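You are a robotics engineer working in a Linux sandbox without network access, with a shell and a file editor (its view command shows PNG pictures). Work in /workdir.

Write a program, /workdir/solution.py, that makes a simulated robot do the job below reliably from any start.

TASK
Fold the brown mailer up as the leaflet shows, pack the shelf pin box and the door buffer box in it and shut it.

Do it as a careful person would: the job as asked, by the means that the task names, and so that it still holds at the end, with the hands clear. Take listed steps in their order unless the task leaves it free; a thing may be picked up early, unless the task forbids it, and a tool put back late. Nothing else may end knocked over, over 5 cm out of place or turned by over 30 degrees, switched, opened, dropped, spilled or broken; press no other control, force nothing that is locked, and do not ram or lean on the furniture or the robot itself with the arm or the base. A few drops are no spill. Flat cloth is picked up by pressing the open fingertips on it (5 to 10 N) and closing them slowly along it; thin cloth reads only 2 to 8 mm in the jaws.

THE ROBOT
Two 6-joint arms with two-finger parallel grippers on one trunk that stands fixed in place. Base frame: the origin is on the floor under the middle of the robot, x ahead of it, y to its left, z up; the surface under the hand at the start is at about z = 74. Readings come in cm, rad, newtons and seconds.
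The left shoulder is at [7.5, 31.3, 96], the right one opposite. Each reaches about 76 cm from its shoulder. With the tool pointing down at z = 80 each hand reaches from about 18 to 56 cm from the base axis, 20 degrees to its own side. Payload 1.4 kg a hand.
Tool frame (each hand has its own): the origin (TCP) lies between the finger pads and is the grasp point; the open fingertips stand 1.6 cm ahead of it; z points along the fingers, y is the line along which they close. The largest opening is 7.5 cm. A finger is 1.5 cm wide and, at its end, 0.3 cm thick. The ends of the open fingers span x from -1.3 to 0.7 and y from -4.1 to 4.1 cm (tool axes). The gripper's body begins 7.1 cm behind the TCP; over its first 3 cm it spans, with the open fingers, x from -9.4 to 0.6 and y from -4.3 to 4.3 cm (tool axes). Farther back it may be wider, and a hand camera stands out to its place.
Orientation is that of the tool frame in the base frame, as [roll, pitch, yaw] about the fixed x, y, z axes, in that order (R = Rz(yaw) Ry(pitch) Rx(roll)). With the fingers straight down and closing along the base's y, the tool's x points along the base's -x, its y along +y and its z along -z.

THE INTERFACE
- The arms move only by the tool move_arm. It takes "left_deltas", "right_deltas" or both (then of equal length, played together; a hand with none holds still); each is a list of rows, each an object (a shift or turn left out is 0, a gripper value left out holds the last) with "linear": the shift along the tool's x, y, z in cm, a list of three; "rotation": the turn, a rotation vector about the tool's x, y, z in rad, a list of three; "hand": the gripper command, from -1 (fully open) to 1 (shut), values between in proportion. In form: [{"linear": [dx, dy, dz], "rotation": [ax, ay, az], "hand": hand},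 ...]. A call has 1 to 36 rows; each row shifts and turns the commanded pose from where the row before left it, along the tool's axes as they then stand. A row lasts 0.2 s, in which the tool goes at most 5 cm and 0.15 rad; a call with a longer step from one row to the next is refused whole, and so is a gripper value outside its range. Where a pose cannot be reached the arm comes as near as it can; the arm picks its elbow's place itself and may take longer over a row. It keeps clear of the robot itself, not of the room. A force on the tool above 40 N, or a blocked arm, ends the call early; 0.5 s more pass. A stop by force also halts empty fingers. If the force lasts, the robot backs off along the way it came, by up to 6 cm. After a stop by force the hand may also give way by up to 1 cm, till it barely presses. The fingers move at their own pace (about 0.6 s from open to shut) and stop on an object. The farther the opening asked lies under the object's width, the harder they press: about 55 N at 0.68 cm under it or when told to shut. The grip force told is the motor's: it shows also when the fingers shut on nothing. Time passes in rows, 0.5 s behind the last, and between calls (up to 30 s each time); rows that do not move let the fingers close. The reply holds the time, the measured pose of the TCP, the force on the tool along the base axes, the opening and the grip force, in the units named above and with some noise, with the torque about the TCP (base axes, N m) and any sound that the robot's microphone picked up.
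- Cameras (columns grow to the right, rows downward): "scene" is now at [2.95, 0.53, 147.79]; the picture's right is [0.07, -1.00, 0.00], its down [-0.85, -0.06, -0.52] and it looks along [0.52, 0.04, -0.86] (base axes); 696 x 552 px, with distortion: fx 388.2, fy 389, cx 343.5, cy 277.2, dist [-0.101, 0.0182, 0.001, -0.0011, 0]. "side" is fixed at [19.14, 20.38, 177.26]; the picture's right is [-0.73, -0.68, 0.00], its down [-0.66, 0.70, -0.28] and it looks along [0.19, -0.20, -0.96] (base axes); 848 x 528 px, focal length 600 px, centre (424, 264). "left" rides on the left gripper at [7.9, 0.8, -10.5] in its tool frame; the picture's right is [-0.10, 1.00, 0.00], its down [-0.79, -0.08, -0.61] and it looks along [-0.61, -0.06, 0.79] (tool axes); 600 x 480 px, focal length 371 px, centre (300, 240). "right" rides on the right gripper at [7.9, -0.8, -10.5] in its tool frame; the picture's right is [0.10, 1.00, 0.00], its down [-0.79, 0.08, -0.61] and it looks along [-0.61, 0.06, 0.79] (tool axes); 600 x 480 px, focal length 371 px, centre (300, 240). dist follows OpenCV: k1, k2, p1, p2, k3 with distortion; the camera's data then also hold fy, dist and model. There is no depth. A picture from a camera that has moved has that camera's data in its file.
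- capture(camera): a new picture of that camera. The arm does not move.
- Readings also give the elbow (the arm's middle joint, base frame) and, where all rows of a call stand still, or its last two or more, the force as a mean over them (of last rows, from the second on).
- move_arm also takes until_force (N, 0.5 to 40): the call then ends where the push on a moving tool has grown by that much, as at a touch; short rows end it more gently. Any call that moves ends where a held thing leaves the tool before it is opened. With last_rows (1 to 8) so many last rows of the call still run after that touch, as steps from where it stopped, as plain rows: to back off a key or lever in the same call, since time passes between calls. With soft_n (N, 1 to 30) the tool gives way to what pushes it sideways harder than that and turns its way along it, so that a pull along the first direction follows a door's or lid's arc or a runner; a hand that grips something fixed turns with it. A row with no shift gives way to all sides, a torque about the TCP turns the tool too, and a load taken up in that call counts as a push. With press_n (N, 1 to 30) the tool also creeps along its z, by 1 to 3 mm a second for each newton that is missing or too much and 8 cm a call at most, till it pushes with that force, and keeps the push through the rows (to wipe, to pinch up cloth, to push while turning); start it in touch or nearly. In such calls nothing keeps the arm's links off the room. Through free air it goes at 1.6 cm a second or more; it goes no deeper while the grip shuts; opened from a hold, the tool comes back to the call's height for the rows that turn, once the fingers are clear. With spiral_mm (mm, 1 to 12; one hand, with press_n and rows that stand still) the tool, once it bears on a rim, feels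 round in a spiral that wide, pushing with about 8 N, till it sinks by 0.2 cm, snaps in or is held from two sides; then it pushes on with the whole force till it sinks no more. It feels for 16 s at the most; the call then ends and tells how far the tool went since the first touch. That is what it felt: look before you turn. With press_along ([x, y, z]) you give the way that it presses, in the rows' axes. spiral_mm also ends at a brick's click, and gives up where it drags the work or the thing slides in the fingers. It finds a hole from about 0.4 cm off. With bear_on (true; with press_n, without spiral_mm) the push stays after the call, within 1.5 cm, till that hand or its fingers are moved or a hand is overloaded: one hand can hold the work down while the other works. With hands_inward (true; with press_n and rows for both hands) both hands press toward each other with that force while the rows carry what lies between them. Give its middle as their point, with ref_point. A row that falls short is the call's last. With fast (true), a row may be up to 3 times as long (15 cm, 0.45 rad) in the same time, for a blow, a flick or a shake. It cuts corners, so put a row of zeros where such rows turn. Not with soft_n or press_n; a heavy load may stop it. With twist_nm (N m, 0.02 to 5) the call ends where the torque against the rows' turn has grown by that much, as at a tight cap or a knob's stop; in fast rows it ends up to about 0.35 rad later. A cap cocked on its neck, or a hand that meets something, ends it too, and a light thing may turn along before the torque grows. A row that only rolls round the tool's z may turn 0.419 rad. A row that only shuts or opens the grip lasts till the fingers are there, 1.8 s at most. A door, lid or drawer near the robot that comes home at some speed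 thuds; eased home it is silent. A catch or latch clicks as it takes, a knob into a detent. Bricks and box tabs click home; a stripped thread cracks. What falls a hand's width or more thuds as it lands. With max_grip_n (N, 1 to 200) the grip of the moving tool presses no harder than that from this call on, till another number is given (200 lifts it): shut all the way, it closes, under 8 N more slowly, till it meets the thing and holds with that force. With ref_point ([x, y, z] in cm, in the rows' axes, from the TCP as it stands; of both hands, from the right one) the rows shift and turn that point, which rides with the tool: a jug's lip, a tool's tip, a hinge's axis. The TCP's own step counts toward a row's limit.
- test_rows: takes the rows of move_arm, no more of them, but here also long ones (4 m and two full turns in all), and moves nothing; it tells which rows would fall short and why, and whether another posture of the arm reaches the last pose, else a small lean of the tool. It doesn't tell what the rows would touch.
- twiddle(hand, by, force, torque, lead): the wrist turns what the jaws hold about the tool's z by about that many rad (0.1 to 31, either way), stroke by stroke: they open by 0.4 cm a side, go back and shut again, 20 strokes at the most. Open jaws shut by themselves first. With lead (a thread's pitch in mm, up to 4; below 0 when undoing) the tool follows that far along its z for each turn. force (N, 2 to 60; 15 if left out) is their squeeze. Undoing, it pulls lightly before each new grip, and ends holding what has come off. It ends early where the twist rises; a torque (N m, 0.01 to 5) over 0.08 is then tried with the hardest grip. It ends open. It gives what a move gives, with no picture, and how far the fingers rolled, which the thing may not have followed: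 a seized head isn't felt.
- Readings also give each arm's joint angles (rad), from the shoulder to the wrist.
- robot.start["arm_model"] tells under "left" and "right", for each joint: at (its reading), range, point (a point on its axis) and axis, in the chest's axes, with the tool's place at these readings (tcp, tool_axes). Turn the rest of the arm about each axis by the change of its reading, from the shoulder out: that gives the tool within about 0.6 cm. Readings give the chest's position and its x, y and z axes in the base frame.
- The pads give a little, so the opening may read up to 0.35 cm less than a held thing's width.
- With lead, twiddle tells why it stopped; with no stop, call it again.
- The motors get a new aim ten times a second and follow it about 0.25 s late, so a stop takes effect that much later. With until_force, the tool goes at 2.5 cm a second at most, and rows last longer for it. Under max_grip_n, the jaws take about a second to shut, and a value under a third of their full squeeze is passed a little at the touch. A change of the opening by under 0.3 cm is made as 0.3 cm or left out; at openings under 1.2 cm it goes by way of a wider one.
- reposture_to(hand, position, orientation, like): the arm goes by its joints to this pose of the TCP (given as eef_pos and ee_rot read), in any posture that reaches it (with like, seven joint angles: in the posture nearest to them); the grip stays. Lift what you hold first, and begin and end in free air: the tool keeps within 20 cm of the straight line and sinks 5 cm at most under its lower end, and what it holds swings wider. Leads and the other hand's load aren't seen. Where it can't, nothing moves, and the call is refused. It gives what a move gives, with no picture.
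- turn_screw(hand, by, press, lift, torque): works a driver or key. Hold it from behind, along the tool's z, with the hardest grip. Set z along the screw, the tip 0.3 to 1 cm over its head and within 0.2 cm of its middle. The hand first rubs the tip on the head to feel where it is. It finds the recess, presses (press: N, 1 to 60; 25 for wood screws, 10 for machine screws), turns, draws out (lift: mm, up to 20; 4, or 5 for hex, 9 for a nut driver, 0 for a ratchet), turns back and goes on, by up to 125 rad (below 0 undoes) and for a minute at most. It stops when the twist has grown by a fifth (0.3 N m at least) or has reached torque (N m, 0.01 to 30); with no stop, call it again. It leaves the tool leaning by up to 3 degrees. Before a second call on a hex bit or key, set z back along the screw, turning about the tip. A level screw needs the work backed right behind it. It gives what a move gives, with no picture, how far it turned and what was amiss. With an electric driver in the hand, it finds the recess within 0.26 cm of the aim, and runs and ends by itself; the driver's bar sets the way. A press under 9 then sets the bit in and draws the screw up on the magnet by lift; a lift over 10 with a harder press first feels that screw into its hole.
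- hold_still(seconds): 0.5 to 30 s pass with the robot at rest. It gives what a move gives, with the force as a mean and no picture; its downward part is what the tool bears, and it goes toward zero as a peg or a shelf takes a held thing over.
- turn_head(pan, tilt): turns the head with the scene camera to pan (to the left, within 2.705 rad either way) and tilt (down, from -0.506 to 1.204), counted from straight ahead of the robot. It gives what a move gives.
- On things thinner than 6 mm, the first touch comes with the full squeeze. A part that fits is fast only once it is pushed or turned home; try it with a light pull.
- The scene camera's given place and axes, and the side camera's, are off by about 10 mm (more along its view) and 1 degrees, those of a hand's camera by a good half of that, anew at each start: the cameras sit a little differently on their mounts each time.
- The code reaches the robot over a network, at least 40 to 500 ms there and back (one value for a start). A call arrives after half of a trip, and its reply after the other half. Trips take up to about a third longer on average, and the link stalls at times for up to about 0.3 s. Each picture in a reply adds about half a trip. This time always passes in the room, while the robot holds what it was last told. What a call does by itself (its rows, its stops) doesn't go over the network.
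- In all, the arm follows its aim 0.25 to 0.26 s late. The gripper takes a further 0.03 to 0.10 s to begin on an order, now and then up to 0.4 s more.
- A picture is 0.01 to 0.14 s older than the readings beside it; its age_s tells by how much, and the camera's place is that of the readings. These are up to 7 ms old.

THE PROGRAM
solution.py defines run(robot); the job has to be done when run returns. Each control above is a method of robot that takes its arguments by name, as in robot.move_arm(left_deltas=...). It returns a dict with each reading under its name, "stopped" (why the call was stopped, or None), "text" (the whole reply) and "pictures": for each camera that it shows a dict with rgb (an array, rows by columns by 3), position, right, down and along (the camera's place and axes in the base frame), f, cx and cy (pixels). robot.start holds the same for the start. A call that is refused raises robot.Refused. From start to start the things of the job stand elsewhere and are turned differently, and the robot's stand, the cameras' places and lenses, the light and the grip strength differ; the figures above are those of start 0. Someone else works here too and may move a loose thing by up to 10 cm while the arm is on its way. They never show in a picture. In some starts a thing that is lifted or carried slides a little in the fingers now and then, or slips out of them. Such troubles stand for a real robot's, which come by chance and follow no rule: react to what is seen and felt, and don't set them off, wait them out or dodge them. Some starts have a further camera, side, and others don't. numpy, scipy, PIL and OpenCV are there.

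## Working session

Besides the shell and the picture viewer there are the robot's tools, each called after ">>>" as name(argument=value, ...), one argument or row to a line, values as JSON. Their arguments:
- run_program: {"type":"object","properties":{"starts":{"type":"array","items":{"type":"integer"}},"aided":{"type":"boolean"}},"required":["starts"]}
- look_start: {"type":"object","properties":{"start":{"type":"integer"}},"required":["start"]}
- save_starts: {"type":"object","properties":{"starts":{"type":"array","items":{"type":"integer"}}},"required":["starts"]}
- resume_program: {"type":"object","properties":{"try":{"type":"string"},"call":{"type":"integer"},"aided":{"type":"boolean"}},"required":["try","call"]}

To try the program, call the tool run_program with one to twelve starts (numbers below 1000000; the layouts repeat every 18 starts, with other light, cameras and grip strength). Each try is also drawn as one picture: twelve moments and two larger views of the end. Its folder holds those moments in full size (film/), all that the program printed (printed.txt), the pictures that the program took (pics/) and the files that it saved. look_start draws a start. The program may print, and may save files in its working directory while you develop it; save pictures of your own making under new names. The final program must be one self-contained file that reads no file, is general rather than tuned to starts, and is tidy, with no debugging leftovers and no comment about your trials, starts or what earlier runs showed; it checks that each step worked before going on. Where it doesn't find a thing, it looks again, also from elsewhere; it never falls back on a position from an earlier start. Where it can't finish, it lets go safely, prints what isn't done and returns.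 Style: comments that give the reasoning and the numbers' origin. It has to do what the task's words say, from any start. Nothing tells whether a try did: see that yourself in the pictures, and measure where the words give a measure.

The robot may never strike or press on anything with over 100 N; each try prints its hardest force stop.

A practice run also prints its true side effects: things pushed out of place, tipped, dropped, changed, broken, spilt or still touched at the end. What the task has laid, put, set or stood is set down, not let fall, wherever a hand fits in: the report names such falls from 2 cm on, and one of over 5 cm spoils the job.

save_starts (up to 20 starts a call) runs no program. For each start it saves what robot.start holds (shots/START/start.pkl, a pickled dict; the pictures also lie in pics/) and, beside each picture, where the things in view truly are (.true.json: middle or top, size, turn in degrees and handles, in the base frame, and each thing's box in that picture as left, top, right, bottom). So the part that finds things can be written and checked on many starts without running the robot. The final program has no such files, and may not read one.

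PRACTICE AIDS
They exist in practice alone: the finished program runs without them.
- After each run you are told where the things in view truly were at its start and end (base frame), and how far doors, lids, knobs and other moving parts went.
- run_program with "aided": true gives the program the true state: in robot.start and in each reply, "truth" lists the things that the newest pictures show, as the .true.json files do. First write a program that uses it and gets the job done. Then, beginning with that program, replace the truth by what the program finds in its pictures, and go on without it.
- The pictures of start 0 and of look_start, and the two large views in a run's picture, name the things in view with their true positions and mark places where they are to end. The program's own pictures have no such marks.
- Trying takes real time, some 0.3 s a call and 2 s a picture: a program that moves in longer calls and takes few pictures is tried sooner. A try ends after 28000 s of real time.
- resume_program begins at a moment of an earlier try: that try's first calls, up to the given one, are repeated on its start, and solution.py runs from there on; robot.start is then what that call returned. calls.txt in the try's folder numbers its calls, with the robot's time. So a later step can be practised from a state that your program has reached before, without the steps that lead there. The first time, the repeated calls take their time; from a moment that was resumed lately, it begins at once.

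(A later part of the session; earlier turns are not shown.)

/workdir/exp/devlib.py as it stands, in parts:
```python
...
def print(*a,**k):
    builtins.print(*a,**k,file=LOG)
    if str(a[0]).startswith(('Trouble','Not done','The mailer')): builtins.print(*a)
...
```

```bash
cd /workdir && sed -n 1,520p solution.py
```

```text
"""Folds the brown mailer up, packs the shelf pin box and the door buffer box in it, and shuts it.

The order is the leaflet's: back and front wall, ears, sides, and after the packing the wings,
the tuck and the lid.

The mailer is modelled as stiff panels joined by creases. Fitting that model's outline to a
picture tells where the mailer lies and how far a crease is bent. The flat blank also serves
to calibrate the arms and the cameras, whose readings are some degrees off.

The arms are soft and have no force sensor, so a hand pushes by being aimed beyond what it
touches. Each step checks its result by sight, touch or sound, and is tried again if need be.
"""

from contextlib import suppress
from functools import partial
from itertools import product

import cv2
import numpy as np
from scipy.spatial.transform import Rotation

# ---------------------------------------------------------------- geometry
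# Lengths are in cm and angles in degrees unless a name says otherwise.

TABLE = 74.0
UP = np.array([0.0, 0.0, 1.0])


def vec(*values):
    return np.array(values, float)


def unit(v):
    return np.asarray(v, float) / np.linalg.norm(v)


def sin(degrees):
    return np.sin(np.radians(degrees))


def cos(degrees):
    return np.cos(np.radians(degrees))


def wrap(degrees, period=360):
    return (degrees + period / 2) % period - period / 2


def exp_rot(w):
    """Rotation matrix of a rotation vector in rad."""
    return cv2.Rodrigues(np.asarray(w, float))[0]


def log_rot(matrix):
    return Rotation.from_matrix(matrix).as_rotvec()


def turn(axis, degrees):
    return exp_rot(unit(axis) * np.radians(degrees))


def axes(z, x):
    """Tool axes with the fingers along z and the camera's side as near to x as may be."""
    z = unit(z)
    x = unit(x - z * np.dot(x, z))
    return np.stack([x, np.cross(z, x), z], 1)


# ---------------------------------------------------------------- the blank
# Mailer frame: origin on the table under the middle of the base, x to the right,
# y toward the lid. The outline was traced from a rectified picture of the flat blank.

CARD = 0.3
HALF_X, HALF_Y, WALL = 10.8, 6.65, 6.3
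EAR_X, EAR = 10.48, 6.15
RIM_X, INNER_X, SIDE_X = 17.1, 17.8, 23.85
LID_Y, TUCK_Y, TUCK = 12.95, 25.95, 5.7
WING_X, WING = 9.65, 5.45


def blank_panels():
    """name -> (parent, point on the crease, crease axis, convex outline); parents come first."""
    def both(half):
        return half + [(-x, y) for x, y in half[::-1]]

    panels = {
        "base": (None, None, None, both([(HALF_X, -HALF_Y), (HALF_X, HALF_Y)])),
        "front": ("base", (0, -HALF_Y), (-1, 0, 0), both([(EAR_X, -LID_Y), (EAR_X, -HALF_Y)])),
        "back": ("base", (0, HALF_Y), (1, 0, 0), both([(EAR_X, HALF_Y), (EAR_X, LID_Y)])),
        "lid": ("back", (0, LID_Y), (1, 0, 0), both([(WING_X, LID_Y), (WING_X, TUCK_Y)])),
        "tuck": ("lid", (0, TUCK_Y), (1, 0, 0),
                 both([(9.27, TUCK_Y), (9.27, 29.8), (9.0, 30.7), (8.3, 31.4), (7.4, TUCK_Y + TUCK)])),
    }
    ear = [(EAR_X, 7.0), (EAR_X + EAR, 7.0), (EAR_X + EAR, 11.1), (14.3, 12.45), (EAR_X, 12.75)]
    right = {
        "front ear": ("front", EAR_X, [(x, -y) for x, y in ear]),
        "back ear": ("back", EAR_X, ear),
        "outer": ("base", HALF_X, [(HALF_X, -6.7), (RIM_X, -6.7), (RIM_X, 6.7), (HALF_X, 6.7)]),
        "rim": ("outer", RIM_X, [(RIM_X, -6.35), (INNER_X, -6.35), (INNER_X, 6.35), (RIM_X, 6.35)]),
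        "inner": ("rim", INNER_X, [(INNER_X, -6.35), (SIDE_X, -6.1), (SIDE_X, 6.1), (INNER_X, 6.35)]),
        "wing": ("lid", WING_X, [(WING_X, 13.15), (10.9, 13.5), (12.2, 14.35), (13.5, 15.8),
                                 (WING_X + WING, 18.5), (WING_X + WING, 23.4), (WING_X, 25.25)]),
    }
    for side, s in (("right", 1), ("left", -1)):
        for name, (parent, x0, outline) in right.items():
            parent = parent if parent in panels else f"{side} {parent}"
            panels[f"{side} {name}"] = (parent, (s * x0, 0), (0, -s, 0), [(s * x, y) for x, y in outline])
    return panels


PANELS = blank_panels()


def placements(shape):
    """name -> (R, t) that takes a point of the flat blank to the base frame.

    shape holds the mailer's x, y and yaw, and the angle of each crease that isn't flat."""
    out = {"base": (turn(UP, shape["yaw"]), vec(shape["x"], shape["y"], TABLE))}
    for name, (parent, point, axis, _) in PANELS.items():
        if parent:
            rot, shift = out[parent]
            bend, pivot = turn(axis, shape.get(name, 0)), vec(*point, CARD / 2)
            out[name] = (rot @ bend, rot @ (pivot - bend @ pivot) + shift)
    return out


# ---------------------------------------------------------------- seeing

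def warmth_of(rgb):
    """Red against blue, relative to the brightness, so that shadows drop out."""
    smooth = cv2.GaussianBlur(rgb, (0, 0), 0.8)
    return (smooth[..., 0] - smooth[..., 2]) / (smooth.sum(2) + 20)


def white_balanced(rgb):
    """Takes out a camera's colour cast. Of the least warm part of a picture, the lighter half is the grey table."""
    warmth, light = warmth_of(rgb), rgb.max(2)
    low, high = np.percentile(warmth[light < 250], (8, 32))
    grey = (warmth >= low) & (warmth <= high) & (light < 250)
    # In the sRGB curve, a gain on the light is a gain on the value plus 14.
    cast = rgb[grey & (light >= np.median(light[grey]))].mean(0) + 14
    balanced = np.maximum((rgb + 14) * (cast.mean() / cast) - 14, 0)
    # A channel at the end of its range may have been as light as the lightest, so white stays white.
    clipped = np.clip((rgb - 235) / 15, 0, 1)
    return balanced + clipped * (balanced.max(2, keepdims=True) - balanced)


class View:
    """A picture with its camera, and how much each pixel looks like brown card."""

    def __init__(self, picture):
        self.rgb = white_balanced(picture["rgb"].astype(np.float32))
        self.warmth = warmth_of(self.rgb)
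        self.position = vec(*picture["position"])
        given = np.array([picture["right"], picture["down"], picture["along"]], float).T
        u, _, vt = np.linalg.svd(given)
        self.axes = u @ vt
        self.focal = vec(picture["f"], picture.get("fy", picture["f"]))
        self.centre = vec(picture["cx"], picture["cy"])
        self.dist = picture.get("dist", [0] * 5)
        self.slack = 12 if self.position[2] > 135 else 60       # pixels that an outline may be off
        self.hidden = np.zeros(self.rgb.shape[:2], np.uint8)

    def project(self, points, camera=None):
        position, rot = camera or (self.position, self.axes)
        d = (points - position) @ rot
        x, y = (d[..., i] / np.maximum(d[..., 2], 1) for i in (0, 1))
        k1, k2, p1, p2, k3 = self.dist
        r2 = np.minimum(x * x + y * y, 2)
        gain = 1 + k1 * r2 + k2 * r2 ** 2 + k3 * r2 ** 3
        bent = [x * gain + 2 * p1 * x * y + p2 * (r2 + 2 * x * x), y * gain + p1 * (r2 + 2 * y * y) + 2 * p2 * x * y]
        return np.stack(bent, -1) * self.focal + self.centre


def sample(image, uv, outside=0):
    uv = uv.astype(np.float32)
    return cv2.remap(image, uv[..., 0], uv[..., 1], cv2.INTER_LINEAR, borderValue=outside)


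def fill_hull(mask, uv, value=1):
    hull = cv2.convexHull(np.round(np.clip(uv, -5000, 5000) * 16).astype(np.int32))
    cv2.fillConvexPoly(mask, hull, value, shift=4)


def slab(name):
    """A panel's corners on both faces of the flat card."""
    return np.array([(x, y, z) for z in (0, CARD) for x, y in PANELS[name][3]])


def edge_points(name, spacing=0.6):
    """Points along a panel's edges, on both faces, each with a second one a little farther along."""
    corners = np.array(PANELS[name][3])
    pairs = []
    for a, b in zip(corners, np.roll(corners, -1, 0)):
        count = max(1, round(np.linalg.norm(b - a) / spacing))
        for t in (np.arange(count) + 0.5) / count:
            p = a + (b - a) * t
            pairs += [[(*p, z), (*(p + 0.1 * unit(b - a)), z)] for z in (0, CARD)]
    return np.array(pairs)


SLABS = {name: slab(name) for name in PANELS}
EDGES = {name: edge_points(name) for name in PANELS}


def mailer_edges(shape):
    placed = placements(shape)
    return np.concatenate([EDGES[name] @ rot.T + shift for name, (rot, shift) in placed.items()])


def match_outline(view, camera, shape, reach):
    """Pairs the outline of the mailer, as modelled, with the nearest step from card to table.

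    Returns the model points' indices, the pixels found, the normals there, and the
    number of points that should have been in sight."""
    mask = np.zeros(view.warmth.shape, np.uint8)
    middles = []
    for name, (rot, shift) in placements(shape).items():
        corners = SLABS[name] @ rot.T + shift
        fill_hull(mask, view.project(corners, camera))
        middles += [corners.mean(0)] * len(EDGES[name])
    points = mailer_edges(shape)
    uv = view.project(points, camera)
    along, uv = uv[:, 1] - uv[:, 0], uv[:, 0]
    normal = along[:, ::-1] * [1, -1] / (np.linalg.norm(along, axis=1, keepdims=True) + 1e-9)
    normal *= np.sign(np.sum(normal * (uv - view.project(np.array(middles), camera)), 1))[:, None]
    outside = uv[:, None] + normal[:, None] * vec(1.6, 3.5)[:, None]
    free = (sample(mask, outside, 1) == 0).all(1) & (sample(view.hidden, outside, 1) == 0).all(1)
    index = np.flatnonzero(free & ((points[:, 0] - camera[0]) @ camera[1][:, 2] > 3))
    if not len(index):
        return index, np.zeros((0, 2)), np.zeros((0, 2)), 0
    steps = np.arange(-reach - 3, reach + 3.1, 0.5)
    rays = uv[index, None] + normal[index, None] * steps[:, None]
    sideways = normal[index, None, ::-1] * [1, -1]
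    # The weakest of three parallel rays counts, which drops edges that run another way.
    profiles = [sample(view.warmth, rays + k * sideways) for k in (-3, 0, 3)]
    drop = np.min([p[:, :-8] - p[:, 8:] for p in profiles], 0)
    blocked = sample(view.hidden, rays, 1) > 0
    drop[blocked[:, :-8] | blocked[:, 8:]] = 0
    best = np.argmax(drop * (1 - 0.4 * np.abs(steps[4:-4]) / reach), 1)
    rows = np.arange(len(index))
    window = np.clip(best[:, None] + np.arange(-4, 5), 0, drop.shape[1] - 1)
    weight = np.maximum(drop[rows[:, None], window], 0) ** 2 + 1e-12
    offset = (weight * steps[4:-4][window]).sum(1) / weight.sum(1)
    good = drop[rows, best] > 0.04
    found = uv[index] + normal[index] * offset[:, None]
    return index[good], found[good], normal[index][good], len(index)


def fit_outline(views, model, spread, reaches, extra=lambda p: np.zeros(0), begin=0):
    """Least squares on outlines. model(p) gives the mailer's shape and each view's camera.

    spread is the standard deviation that p has about zero beforehand; extra(p) gives further
    misses in pixels. Returns p and, for each view, the share of the outline in sight that
    lies where the fit puts it."""
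    p = np.zeros(len(spread)) + begin
    for reach in reaches:
        shape, cameras = model(p)
        matches = [match_outline(v, c, shape, min(reach, v.slack)) for v, c in zip(views, cameras)]

        def misses(q):
            shape, cameras = model(q)
            points = mailer_edges(shape)[:, 0]
            return [np.sum((v.project(points[index], c) - found) * normal, 1)
                    for v, c, (index, found, normal, _) in zip(views, cameras, matches)] + [extra(q)]

        miss = np.concatenate(misses(p))
        slope = np.stack([(np.concatenate(misses(p + d)) - miss) * 100 for d in np.diag(spread) / 100], 1)
        step = np.zeros(len(p))
        for _ in range(8):
            # Neighbouring points err together, so each counts as if 3 px uncertain.
            weight = 1 / (1 + ((miss + slope @ step) / max(reach / 4, 0.8)) ** 2) ** 2 / 9
            weight[len(weight) - len(extra(p)):] = 1
            normal = slope.T * weight
            step = -np.linalg.solve(normal @ slope + np.eye(len(p)), normal @ miss + p / spread)
        p = p + step * spread
    return p, [np.sum(np.abs(m) < 1.5) / max(match[3], 1) for m, match in zip(misses(p), matches)]


def nudged(camera, p):
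    """A camera or tool pose, shifted by p[:3] and turned by p[3:] (rad) along its own axes."""
    return camera[0] + camera[1] @ p[:3], camera[1] @ exp_rot(p[3:6])


# ---------------------------------------------------------------- the arms

HANDS = ("left", "right")
SIGN = {"left": -1, "right": 1}     # of x in the mailer frame
JOINTS = [0, 1, 3, 4, 5, 6]         # the third of the seven readings is no joint
TIP = vec(0.1, 0, 1.6)              # midway between the fingers' ends, in the tool frame
OPEN = 7.5
# Found by pressing a fingertip on the table: how far each joint stays behind its
# aim, and how far it bends on top of what it reads, in rad for each N cm.
SOFTNESS = 0.01 / vec(300, 360, 350, 20, 16, 10)
FLEX = 0.01 / vec(1500, 1800, 1200, 150, 90, 100)
WEIGHT = vec(0, 0, -10)             # of wrist and gripper, in N


class Arm:
    """One arm's kinematics. Angles called true have the zero errors and the bending added."""

    def __init__(self, model, chest):
        self.rest = vec(*model["at"])[JOINTS]
        self.limits = np.array(model["range"], float)[JOINTS].T
        self.points = np.array(model["point"], float)[JOINTS] + chest
        self.axes = np.array([unit(a) for a in np.array(model["axis"], float)[JOINTS]])
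        u, _, vt = np.linalg.svd(np.array(model["tool_axes"], float).T)
        self.tool = vec(*model["tcp"]) + chest, u @ vt
        self.zero = np.zeros(6)

    def forward(self, angles):
        """The tip's place, the tool's axes, and the Jacobian (tip's shift, then turn)."""
        rot, shift = np.eye(3), np.zeros(3)
        points, spins = np.zeros((6, 3)), np.zeros((6, 3))
        for i in range(6):
            points[i], spins[i] = rot @ self.points[i] + shift, rot @ self.axes[i]
            step = exp_rot(spins[i] * (angles[i] - self.rest[i]))
            rot, shift = step @ rot, step @ (shift - points[i]) + points[i]
        tip = rot @ (self.tool[0] + self.tool[1] @ TIP) + shift
        return tip, rot @ self.tool[1], np.hstack([np.cross(spins, tip - points), spins]).T

    def inverse(self, tip, rot, angles):
        """Angles for a pose, from a guess near them, and by how many cm they miss it."""
        scale = vec(1, 1, 1, 20, 20, 20)
        for _ in range(40):
            at, axes_at, jacobian = self.forward(angles)
            miss = np.r_[tip - at, cv2.Rodrigues(rot @ axes_at.T)[0].ravel()] * scale
            if np.abs(miss).max() < 0.005:
                break
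            jacobian = jacobian * scale[:, None]
            step = np.linalg.solve(jacobian.T @ jacobian + 0.3 * np.eye(6), jacobian.T @ miss)
            angles = np.clip(angles + step * min(1, 0.4 / np.abs(step).max()), *self.limits)
        return angles, np.linalg.norm(miss)

    def facing(self, tip, rot):
        """A guess for inverse: elbow up, turned toward the place, the wrist rolled to suit."""
        out = tip - 25 * rot[:, 2] - self.points[0]
        angles = vec(np.arctan2(out[1], out[0]) * self.axes[0, 2], 0.6, 1.7, 0.8, np.pi / 2, 0)
        _, at, jacobian = self.forward(angles)
        swung = exp_rot(np.cross(at[:, 2], rot[:, 2])) @ at
        roll = np.arctan2(np.cross(swung[:, 0], rot[:, 0]) @ rot[:, 2], swung[:, 0] @ rot[:, 0])
        angles[5] = roll * np.sign(jacobian[3:, 5] @ at[:, 2])
        return np.clip(angles, *self.limits)

    def error(self, angles, zero=None):
        """True angles less read ones, for the unloaded arm."""
        _, rot, jacobian = self.forward(angles)
        torque = jacobian.T @ np.r_[WEIGHT, np.cross(-15.6 * rot[:, 2], WEIGHT)]
        return (self.zero if zero is None else zero) + FLEX * torque


class Trouble(Exception):
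    """A step could not be done."""


class Stopped(Trouble):
    """The robot ended a move early."""


class Pose:
    """Where a hand's tip is to be, its axes, its opening, and its push (N) and twist (N cm) there."""

    def __init__(self, tip, rot, gap=0.0, push=(0, 0, 0), twist=(0, 0, 0)):
        self.tip, self.rot, self.gap, self.push, self.twist = vec(*tip), rot, gap, vec(*push), vec(*twist)

    def but(self, **changes):
        return Pose(**{**vars(self), **changes})

    def shifted(self, by):
        return self.but(tip=self.tip + by)

    def back(self, way):
        return self.shifted(-way * self.rot[:, 2])

    def eased(self):
        return self.but(push=(0, 0, 0), twist=(0, 0, 0))

    def toward(self, other, t):
        rot = self.rot @ exp_rot(t * log_rot(self.rot.T @ other.rot))
        return Pose(rot=rot, **{name: value + t * (vars(other)[name] - value)
                                for name, value in vars(self).items() if name != "rot"})

    def rows_to(self, other, step):
        """Rows needed to get there; a turn counts as the way of a point 25 cm out."""
        way = max(np.linalg.norm(other.tip - self.tip), 25 * np.linalg.norm(log_rot(self.rot.T @ other.rot)))
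        return max(1, int(np.ceil(max(way / step, np.linalg.norm(other.push - self.push) / 4,
                                      abs(other.gap - self.gap) / (2.5 * step)))))


class Rig:
    """The robot, moved in true poses."""

    def __init__(self, robot):
        self.robot, self.reading, self.clicks = robot, robot.start, 0
        chest = vec(*robot.start["chest position"])
        self.arms = {h: Arm(robot.start["arm_model"][h], chest) for h in HANDS}
        self.mounts = {name: np.zeros(6) for name in HANDS + ("scene",)}
        self.aim, self.goal, self.guess, self.adrift = {}, {}, {}, set()
        for hand in HANDS:
            self.restart(hand, self.opening(hand))

    def angles(self, hand):
        return vec(*self.reading[hand + "_joint angles"])[JOINTS]

    def opening(self, hand):
        return self.reading[hand + "_finger_gap"]

    def grip(self, hand):
        return self.reading[hand + "_gripper_force"]

    def pose(self, hand):
        """Where the hand truly is."""
        arm, angles = self.arms[hand], self.angles(hand)
        # The load is told better by how far the joints lag than by the force reading.
        aimed, _ = arm.inverse(self.aim[hand][0] + self.aim[hand][1] @ TIP, self.aim[hand][1], angles)
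        bent = FLEX / SOFTNESS * (angles - aimed)
        return Pose(*arm.forward(angles + arm.error(angles) + bent)[:2], self.opening(hand))

    def lag(self, hand):
        """How far the tip stands off its goal. A push that meets nothing carries it well beyond."""
        return np.linalg.norm(self.pose(hand).tip - self.goal[hand].tip)

    def above_goal(self, hand):
        return self.pose(hand).tip[2] - self.goal[hand].tip[2]

    def restart(self, hand, gap):
        """After a stop the robot counts its rows from where the hand stands."""
        rot = Rotation.from_euler("xyz", self.reading[hand + "_ee_rot"]).as_matrix()
        self.aim[hand] = vec(*self.reading[hand + "_eef_pos"]), rot
        self.goal[hand] = Pose(*self.aim[hand], gap)
        self.retell(hand)

    def retell(self, hand):
        """Takes the goal from where the hand stands."""
        self.guess[hand] = self.angles(hand) + self.arms[hand].error(self.angles(hand))
        self.goal[hand] = Pose(*self.arms[hand].forward(self.guess[hand])[:2], self.goal[hand].gap)

    def rows(self, hand, poses):
        """The rows for these poses, each with the aim and the angles that it leaves."""
        arm, angles, (place, rot), out = self.arms[hand], self.guess[hand], self.aim[hand], []
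        for pose in poses:
            angles, miss = arm.inverse(pose.tip, pose.rot, angles)
            if miss > 1.0:
                raise Trouble(f"the {hand} hand can't reach {np.round(pose.tip, 1)}")
            # A soft joint pushes by being aimed beyond where it can go.
            lead = (SOFTNESS + FLEX) * (arm.forward(angles)[2].T @ np.r_[pose.push, pose.twist])
            tip, new_rot, _ = arm.forward(np.clip(angles - arm.error(angles) + lead, *arm.limits))
            new_place = tip - new_rot @ TIP
            shift, spin = new_place - place, log_rot(rot.T @ new_rot)
            count = int(max(np.linalg.norm(shift) / 4.9, np.linalg.norm(spin) / 0.148)) + 1
            for _ in range(count):
                row = {"linear": (rot.T @ shift / count).tolist(), "rotation": (spin / count).tolist(),
                       "hand": float(np.clip(1 - 2 * pose.gap / OPEN, -1, 1))}
                place, rot = place + shift / count, rot @ exp_rot(spin / count)
                out.append((row, (place, rot), angles, pose))
        return out

    def note(self, reply):
        """Counts the clicks that were heard."""
        self.clicks += sum(line.count("click") for line in reply["text"].splitlines() if line.startswith("heard"))
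        return reply

    def play(self, tracks, **options):
        """Plays a pose a row."""
        rows = {hand: self.rows(hand, poses) for hand, poses in tracks.items()}
        length = max(map(len, rows.values()))
        for hand, steps in rows.items():
            steps += [({"hand": steps[-1][0]["hand"]},) + steps[-1][1:]] * (length - len(steps))
        for first in range(0, length, 36):
            part = {hand: steps[first:first + 36] for hand, steps in rows.items()}
            self.reading = self.note(self.robot.move_arm(
                **{hand + "_deltas": [step[0] for step in steps] for hand, steps in part.items()}, **options))
            for hand, steps in part.items():
                _, self.aim[hand], self.guess[hand], self.goal[hand] = steps[-1]
            why = self.reading["stopped"]
            if why or "out of reach" in self.reading["text"]:
                self.recover(HANDS if why else part, part)
                raise Stopped(why or "a hand fell short")

    def recover(self, hands, moving):
        """A stop also takes the push from the hand that stood still, so that gets it back, unless it was overloaded."""
        goals, why = dict(self.goal), self.reading["text"]
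        for hand in hands:
            self.restart(hand, goals[hand].gap)
            self.adrift.add(hand)
        for hand in hands:
            if hand not in moving and goals[hand].push.any() and f"({hand} hand)" not in why:
                self.move(hand, goals[hand])

    def move(self, hand, *poses, **options):
        self.move_together({hand: poses}, **options)

    def move_together(self, ways, step=2.5, **options):
        """Each hand goes through its poses in straight lines, in time with the other, step cm a row."""
        tracks, last = {hand: [] for hand in ways}, dict(self.goal)
        for poses in zip(*ways.values()):
            count = max(last[hand].rows_to(pose, step) for hand, pose in zip(ways, poses))
            for hand, pose in zip(ways, poses):
                tracks[hand] += [last[hand].toward(pose, (k + 1) / count) for k in range(count)]
                last[hand] = pose
        self.play(tracks, **options)

    def joint_track(self, hand, pose):
        """Poses on the way that turns each joint evenly, which no joint's end can cut off."""
        arm, begin, first = self.arms[hand], self.guess[hand], self.goal[hand]
        end, miss = arm.inverse(pose.tip, pose.rot, arm.facing(pose.tip, pose.rot))
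        if miss > 1.0:
            raise Trouble(f"the {hand} hand can't reach {np.round(pose.tip, 1)}")
        count = int(max(np.linalg.norm(pose.tip - first.tip) / 3.5, np.linalg.norm(end - begin) / 0.13)) + 1
        return [Pose(*arm.forward(begin + (end - begin) * k / count)[:2], pose.gap) for k in range(1, count + 1)]

    def travel(self, **poses):
        """Free moves of one hand or both."""
        self.play({hand: self.joint_track(hand, pose) for hand, pose in poses.items()})
        # A call that was cut short leaves the robot's aim uncertain, till a move to an absolute pose sets it.
        for hand in self.adrift & set(poses):
            self.adrift.remove(hand)
            place, rot = self.aim[hand]
            with suppress(self.robot.Refused):
                self.reading = self.robot.reposture_to(
```

```bash
cd /workdir && cp solution.py old/solution_run122.py && python3 -c "
import os,random,re
used={int(re.search(r'start(\d+)',d).group(1)) for d in os.listdir('runs') if 'start' in d}
random.seed(20270104)
ls=list(range(18)); random.shuffle(ls)
out=[]
for l in ls:
    while True:
        s=random.randint(6000,55000)*18+l
        if s not in used: break
    out.append(s)
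print(out[:12],out[12:], [s%18 for s in out])
"
```

```text
[385492, 988483, 854459, 192042, 109083, 691460, 339793, 882248, 246395, 338950, 724606, 555795] [625141, 877307, 142662, 728898, 364263, 925472] [4, 13, 17, 0, 3, 8, 7, 14, 11, 10, 16, 9, 1, 5, 12, 6, 15, 2]
```

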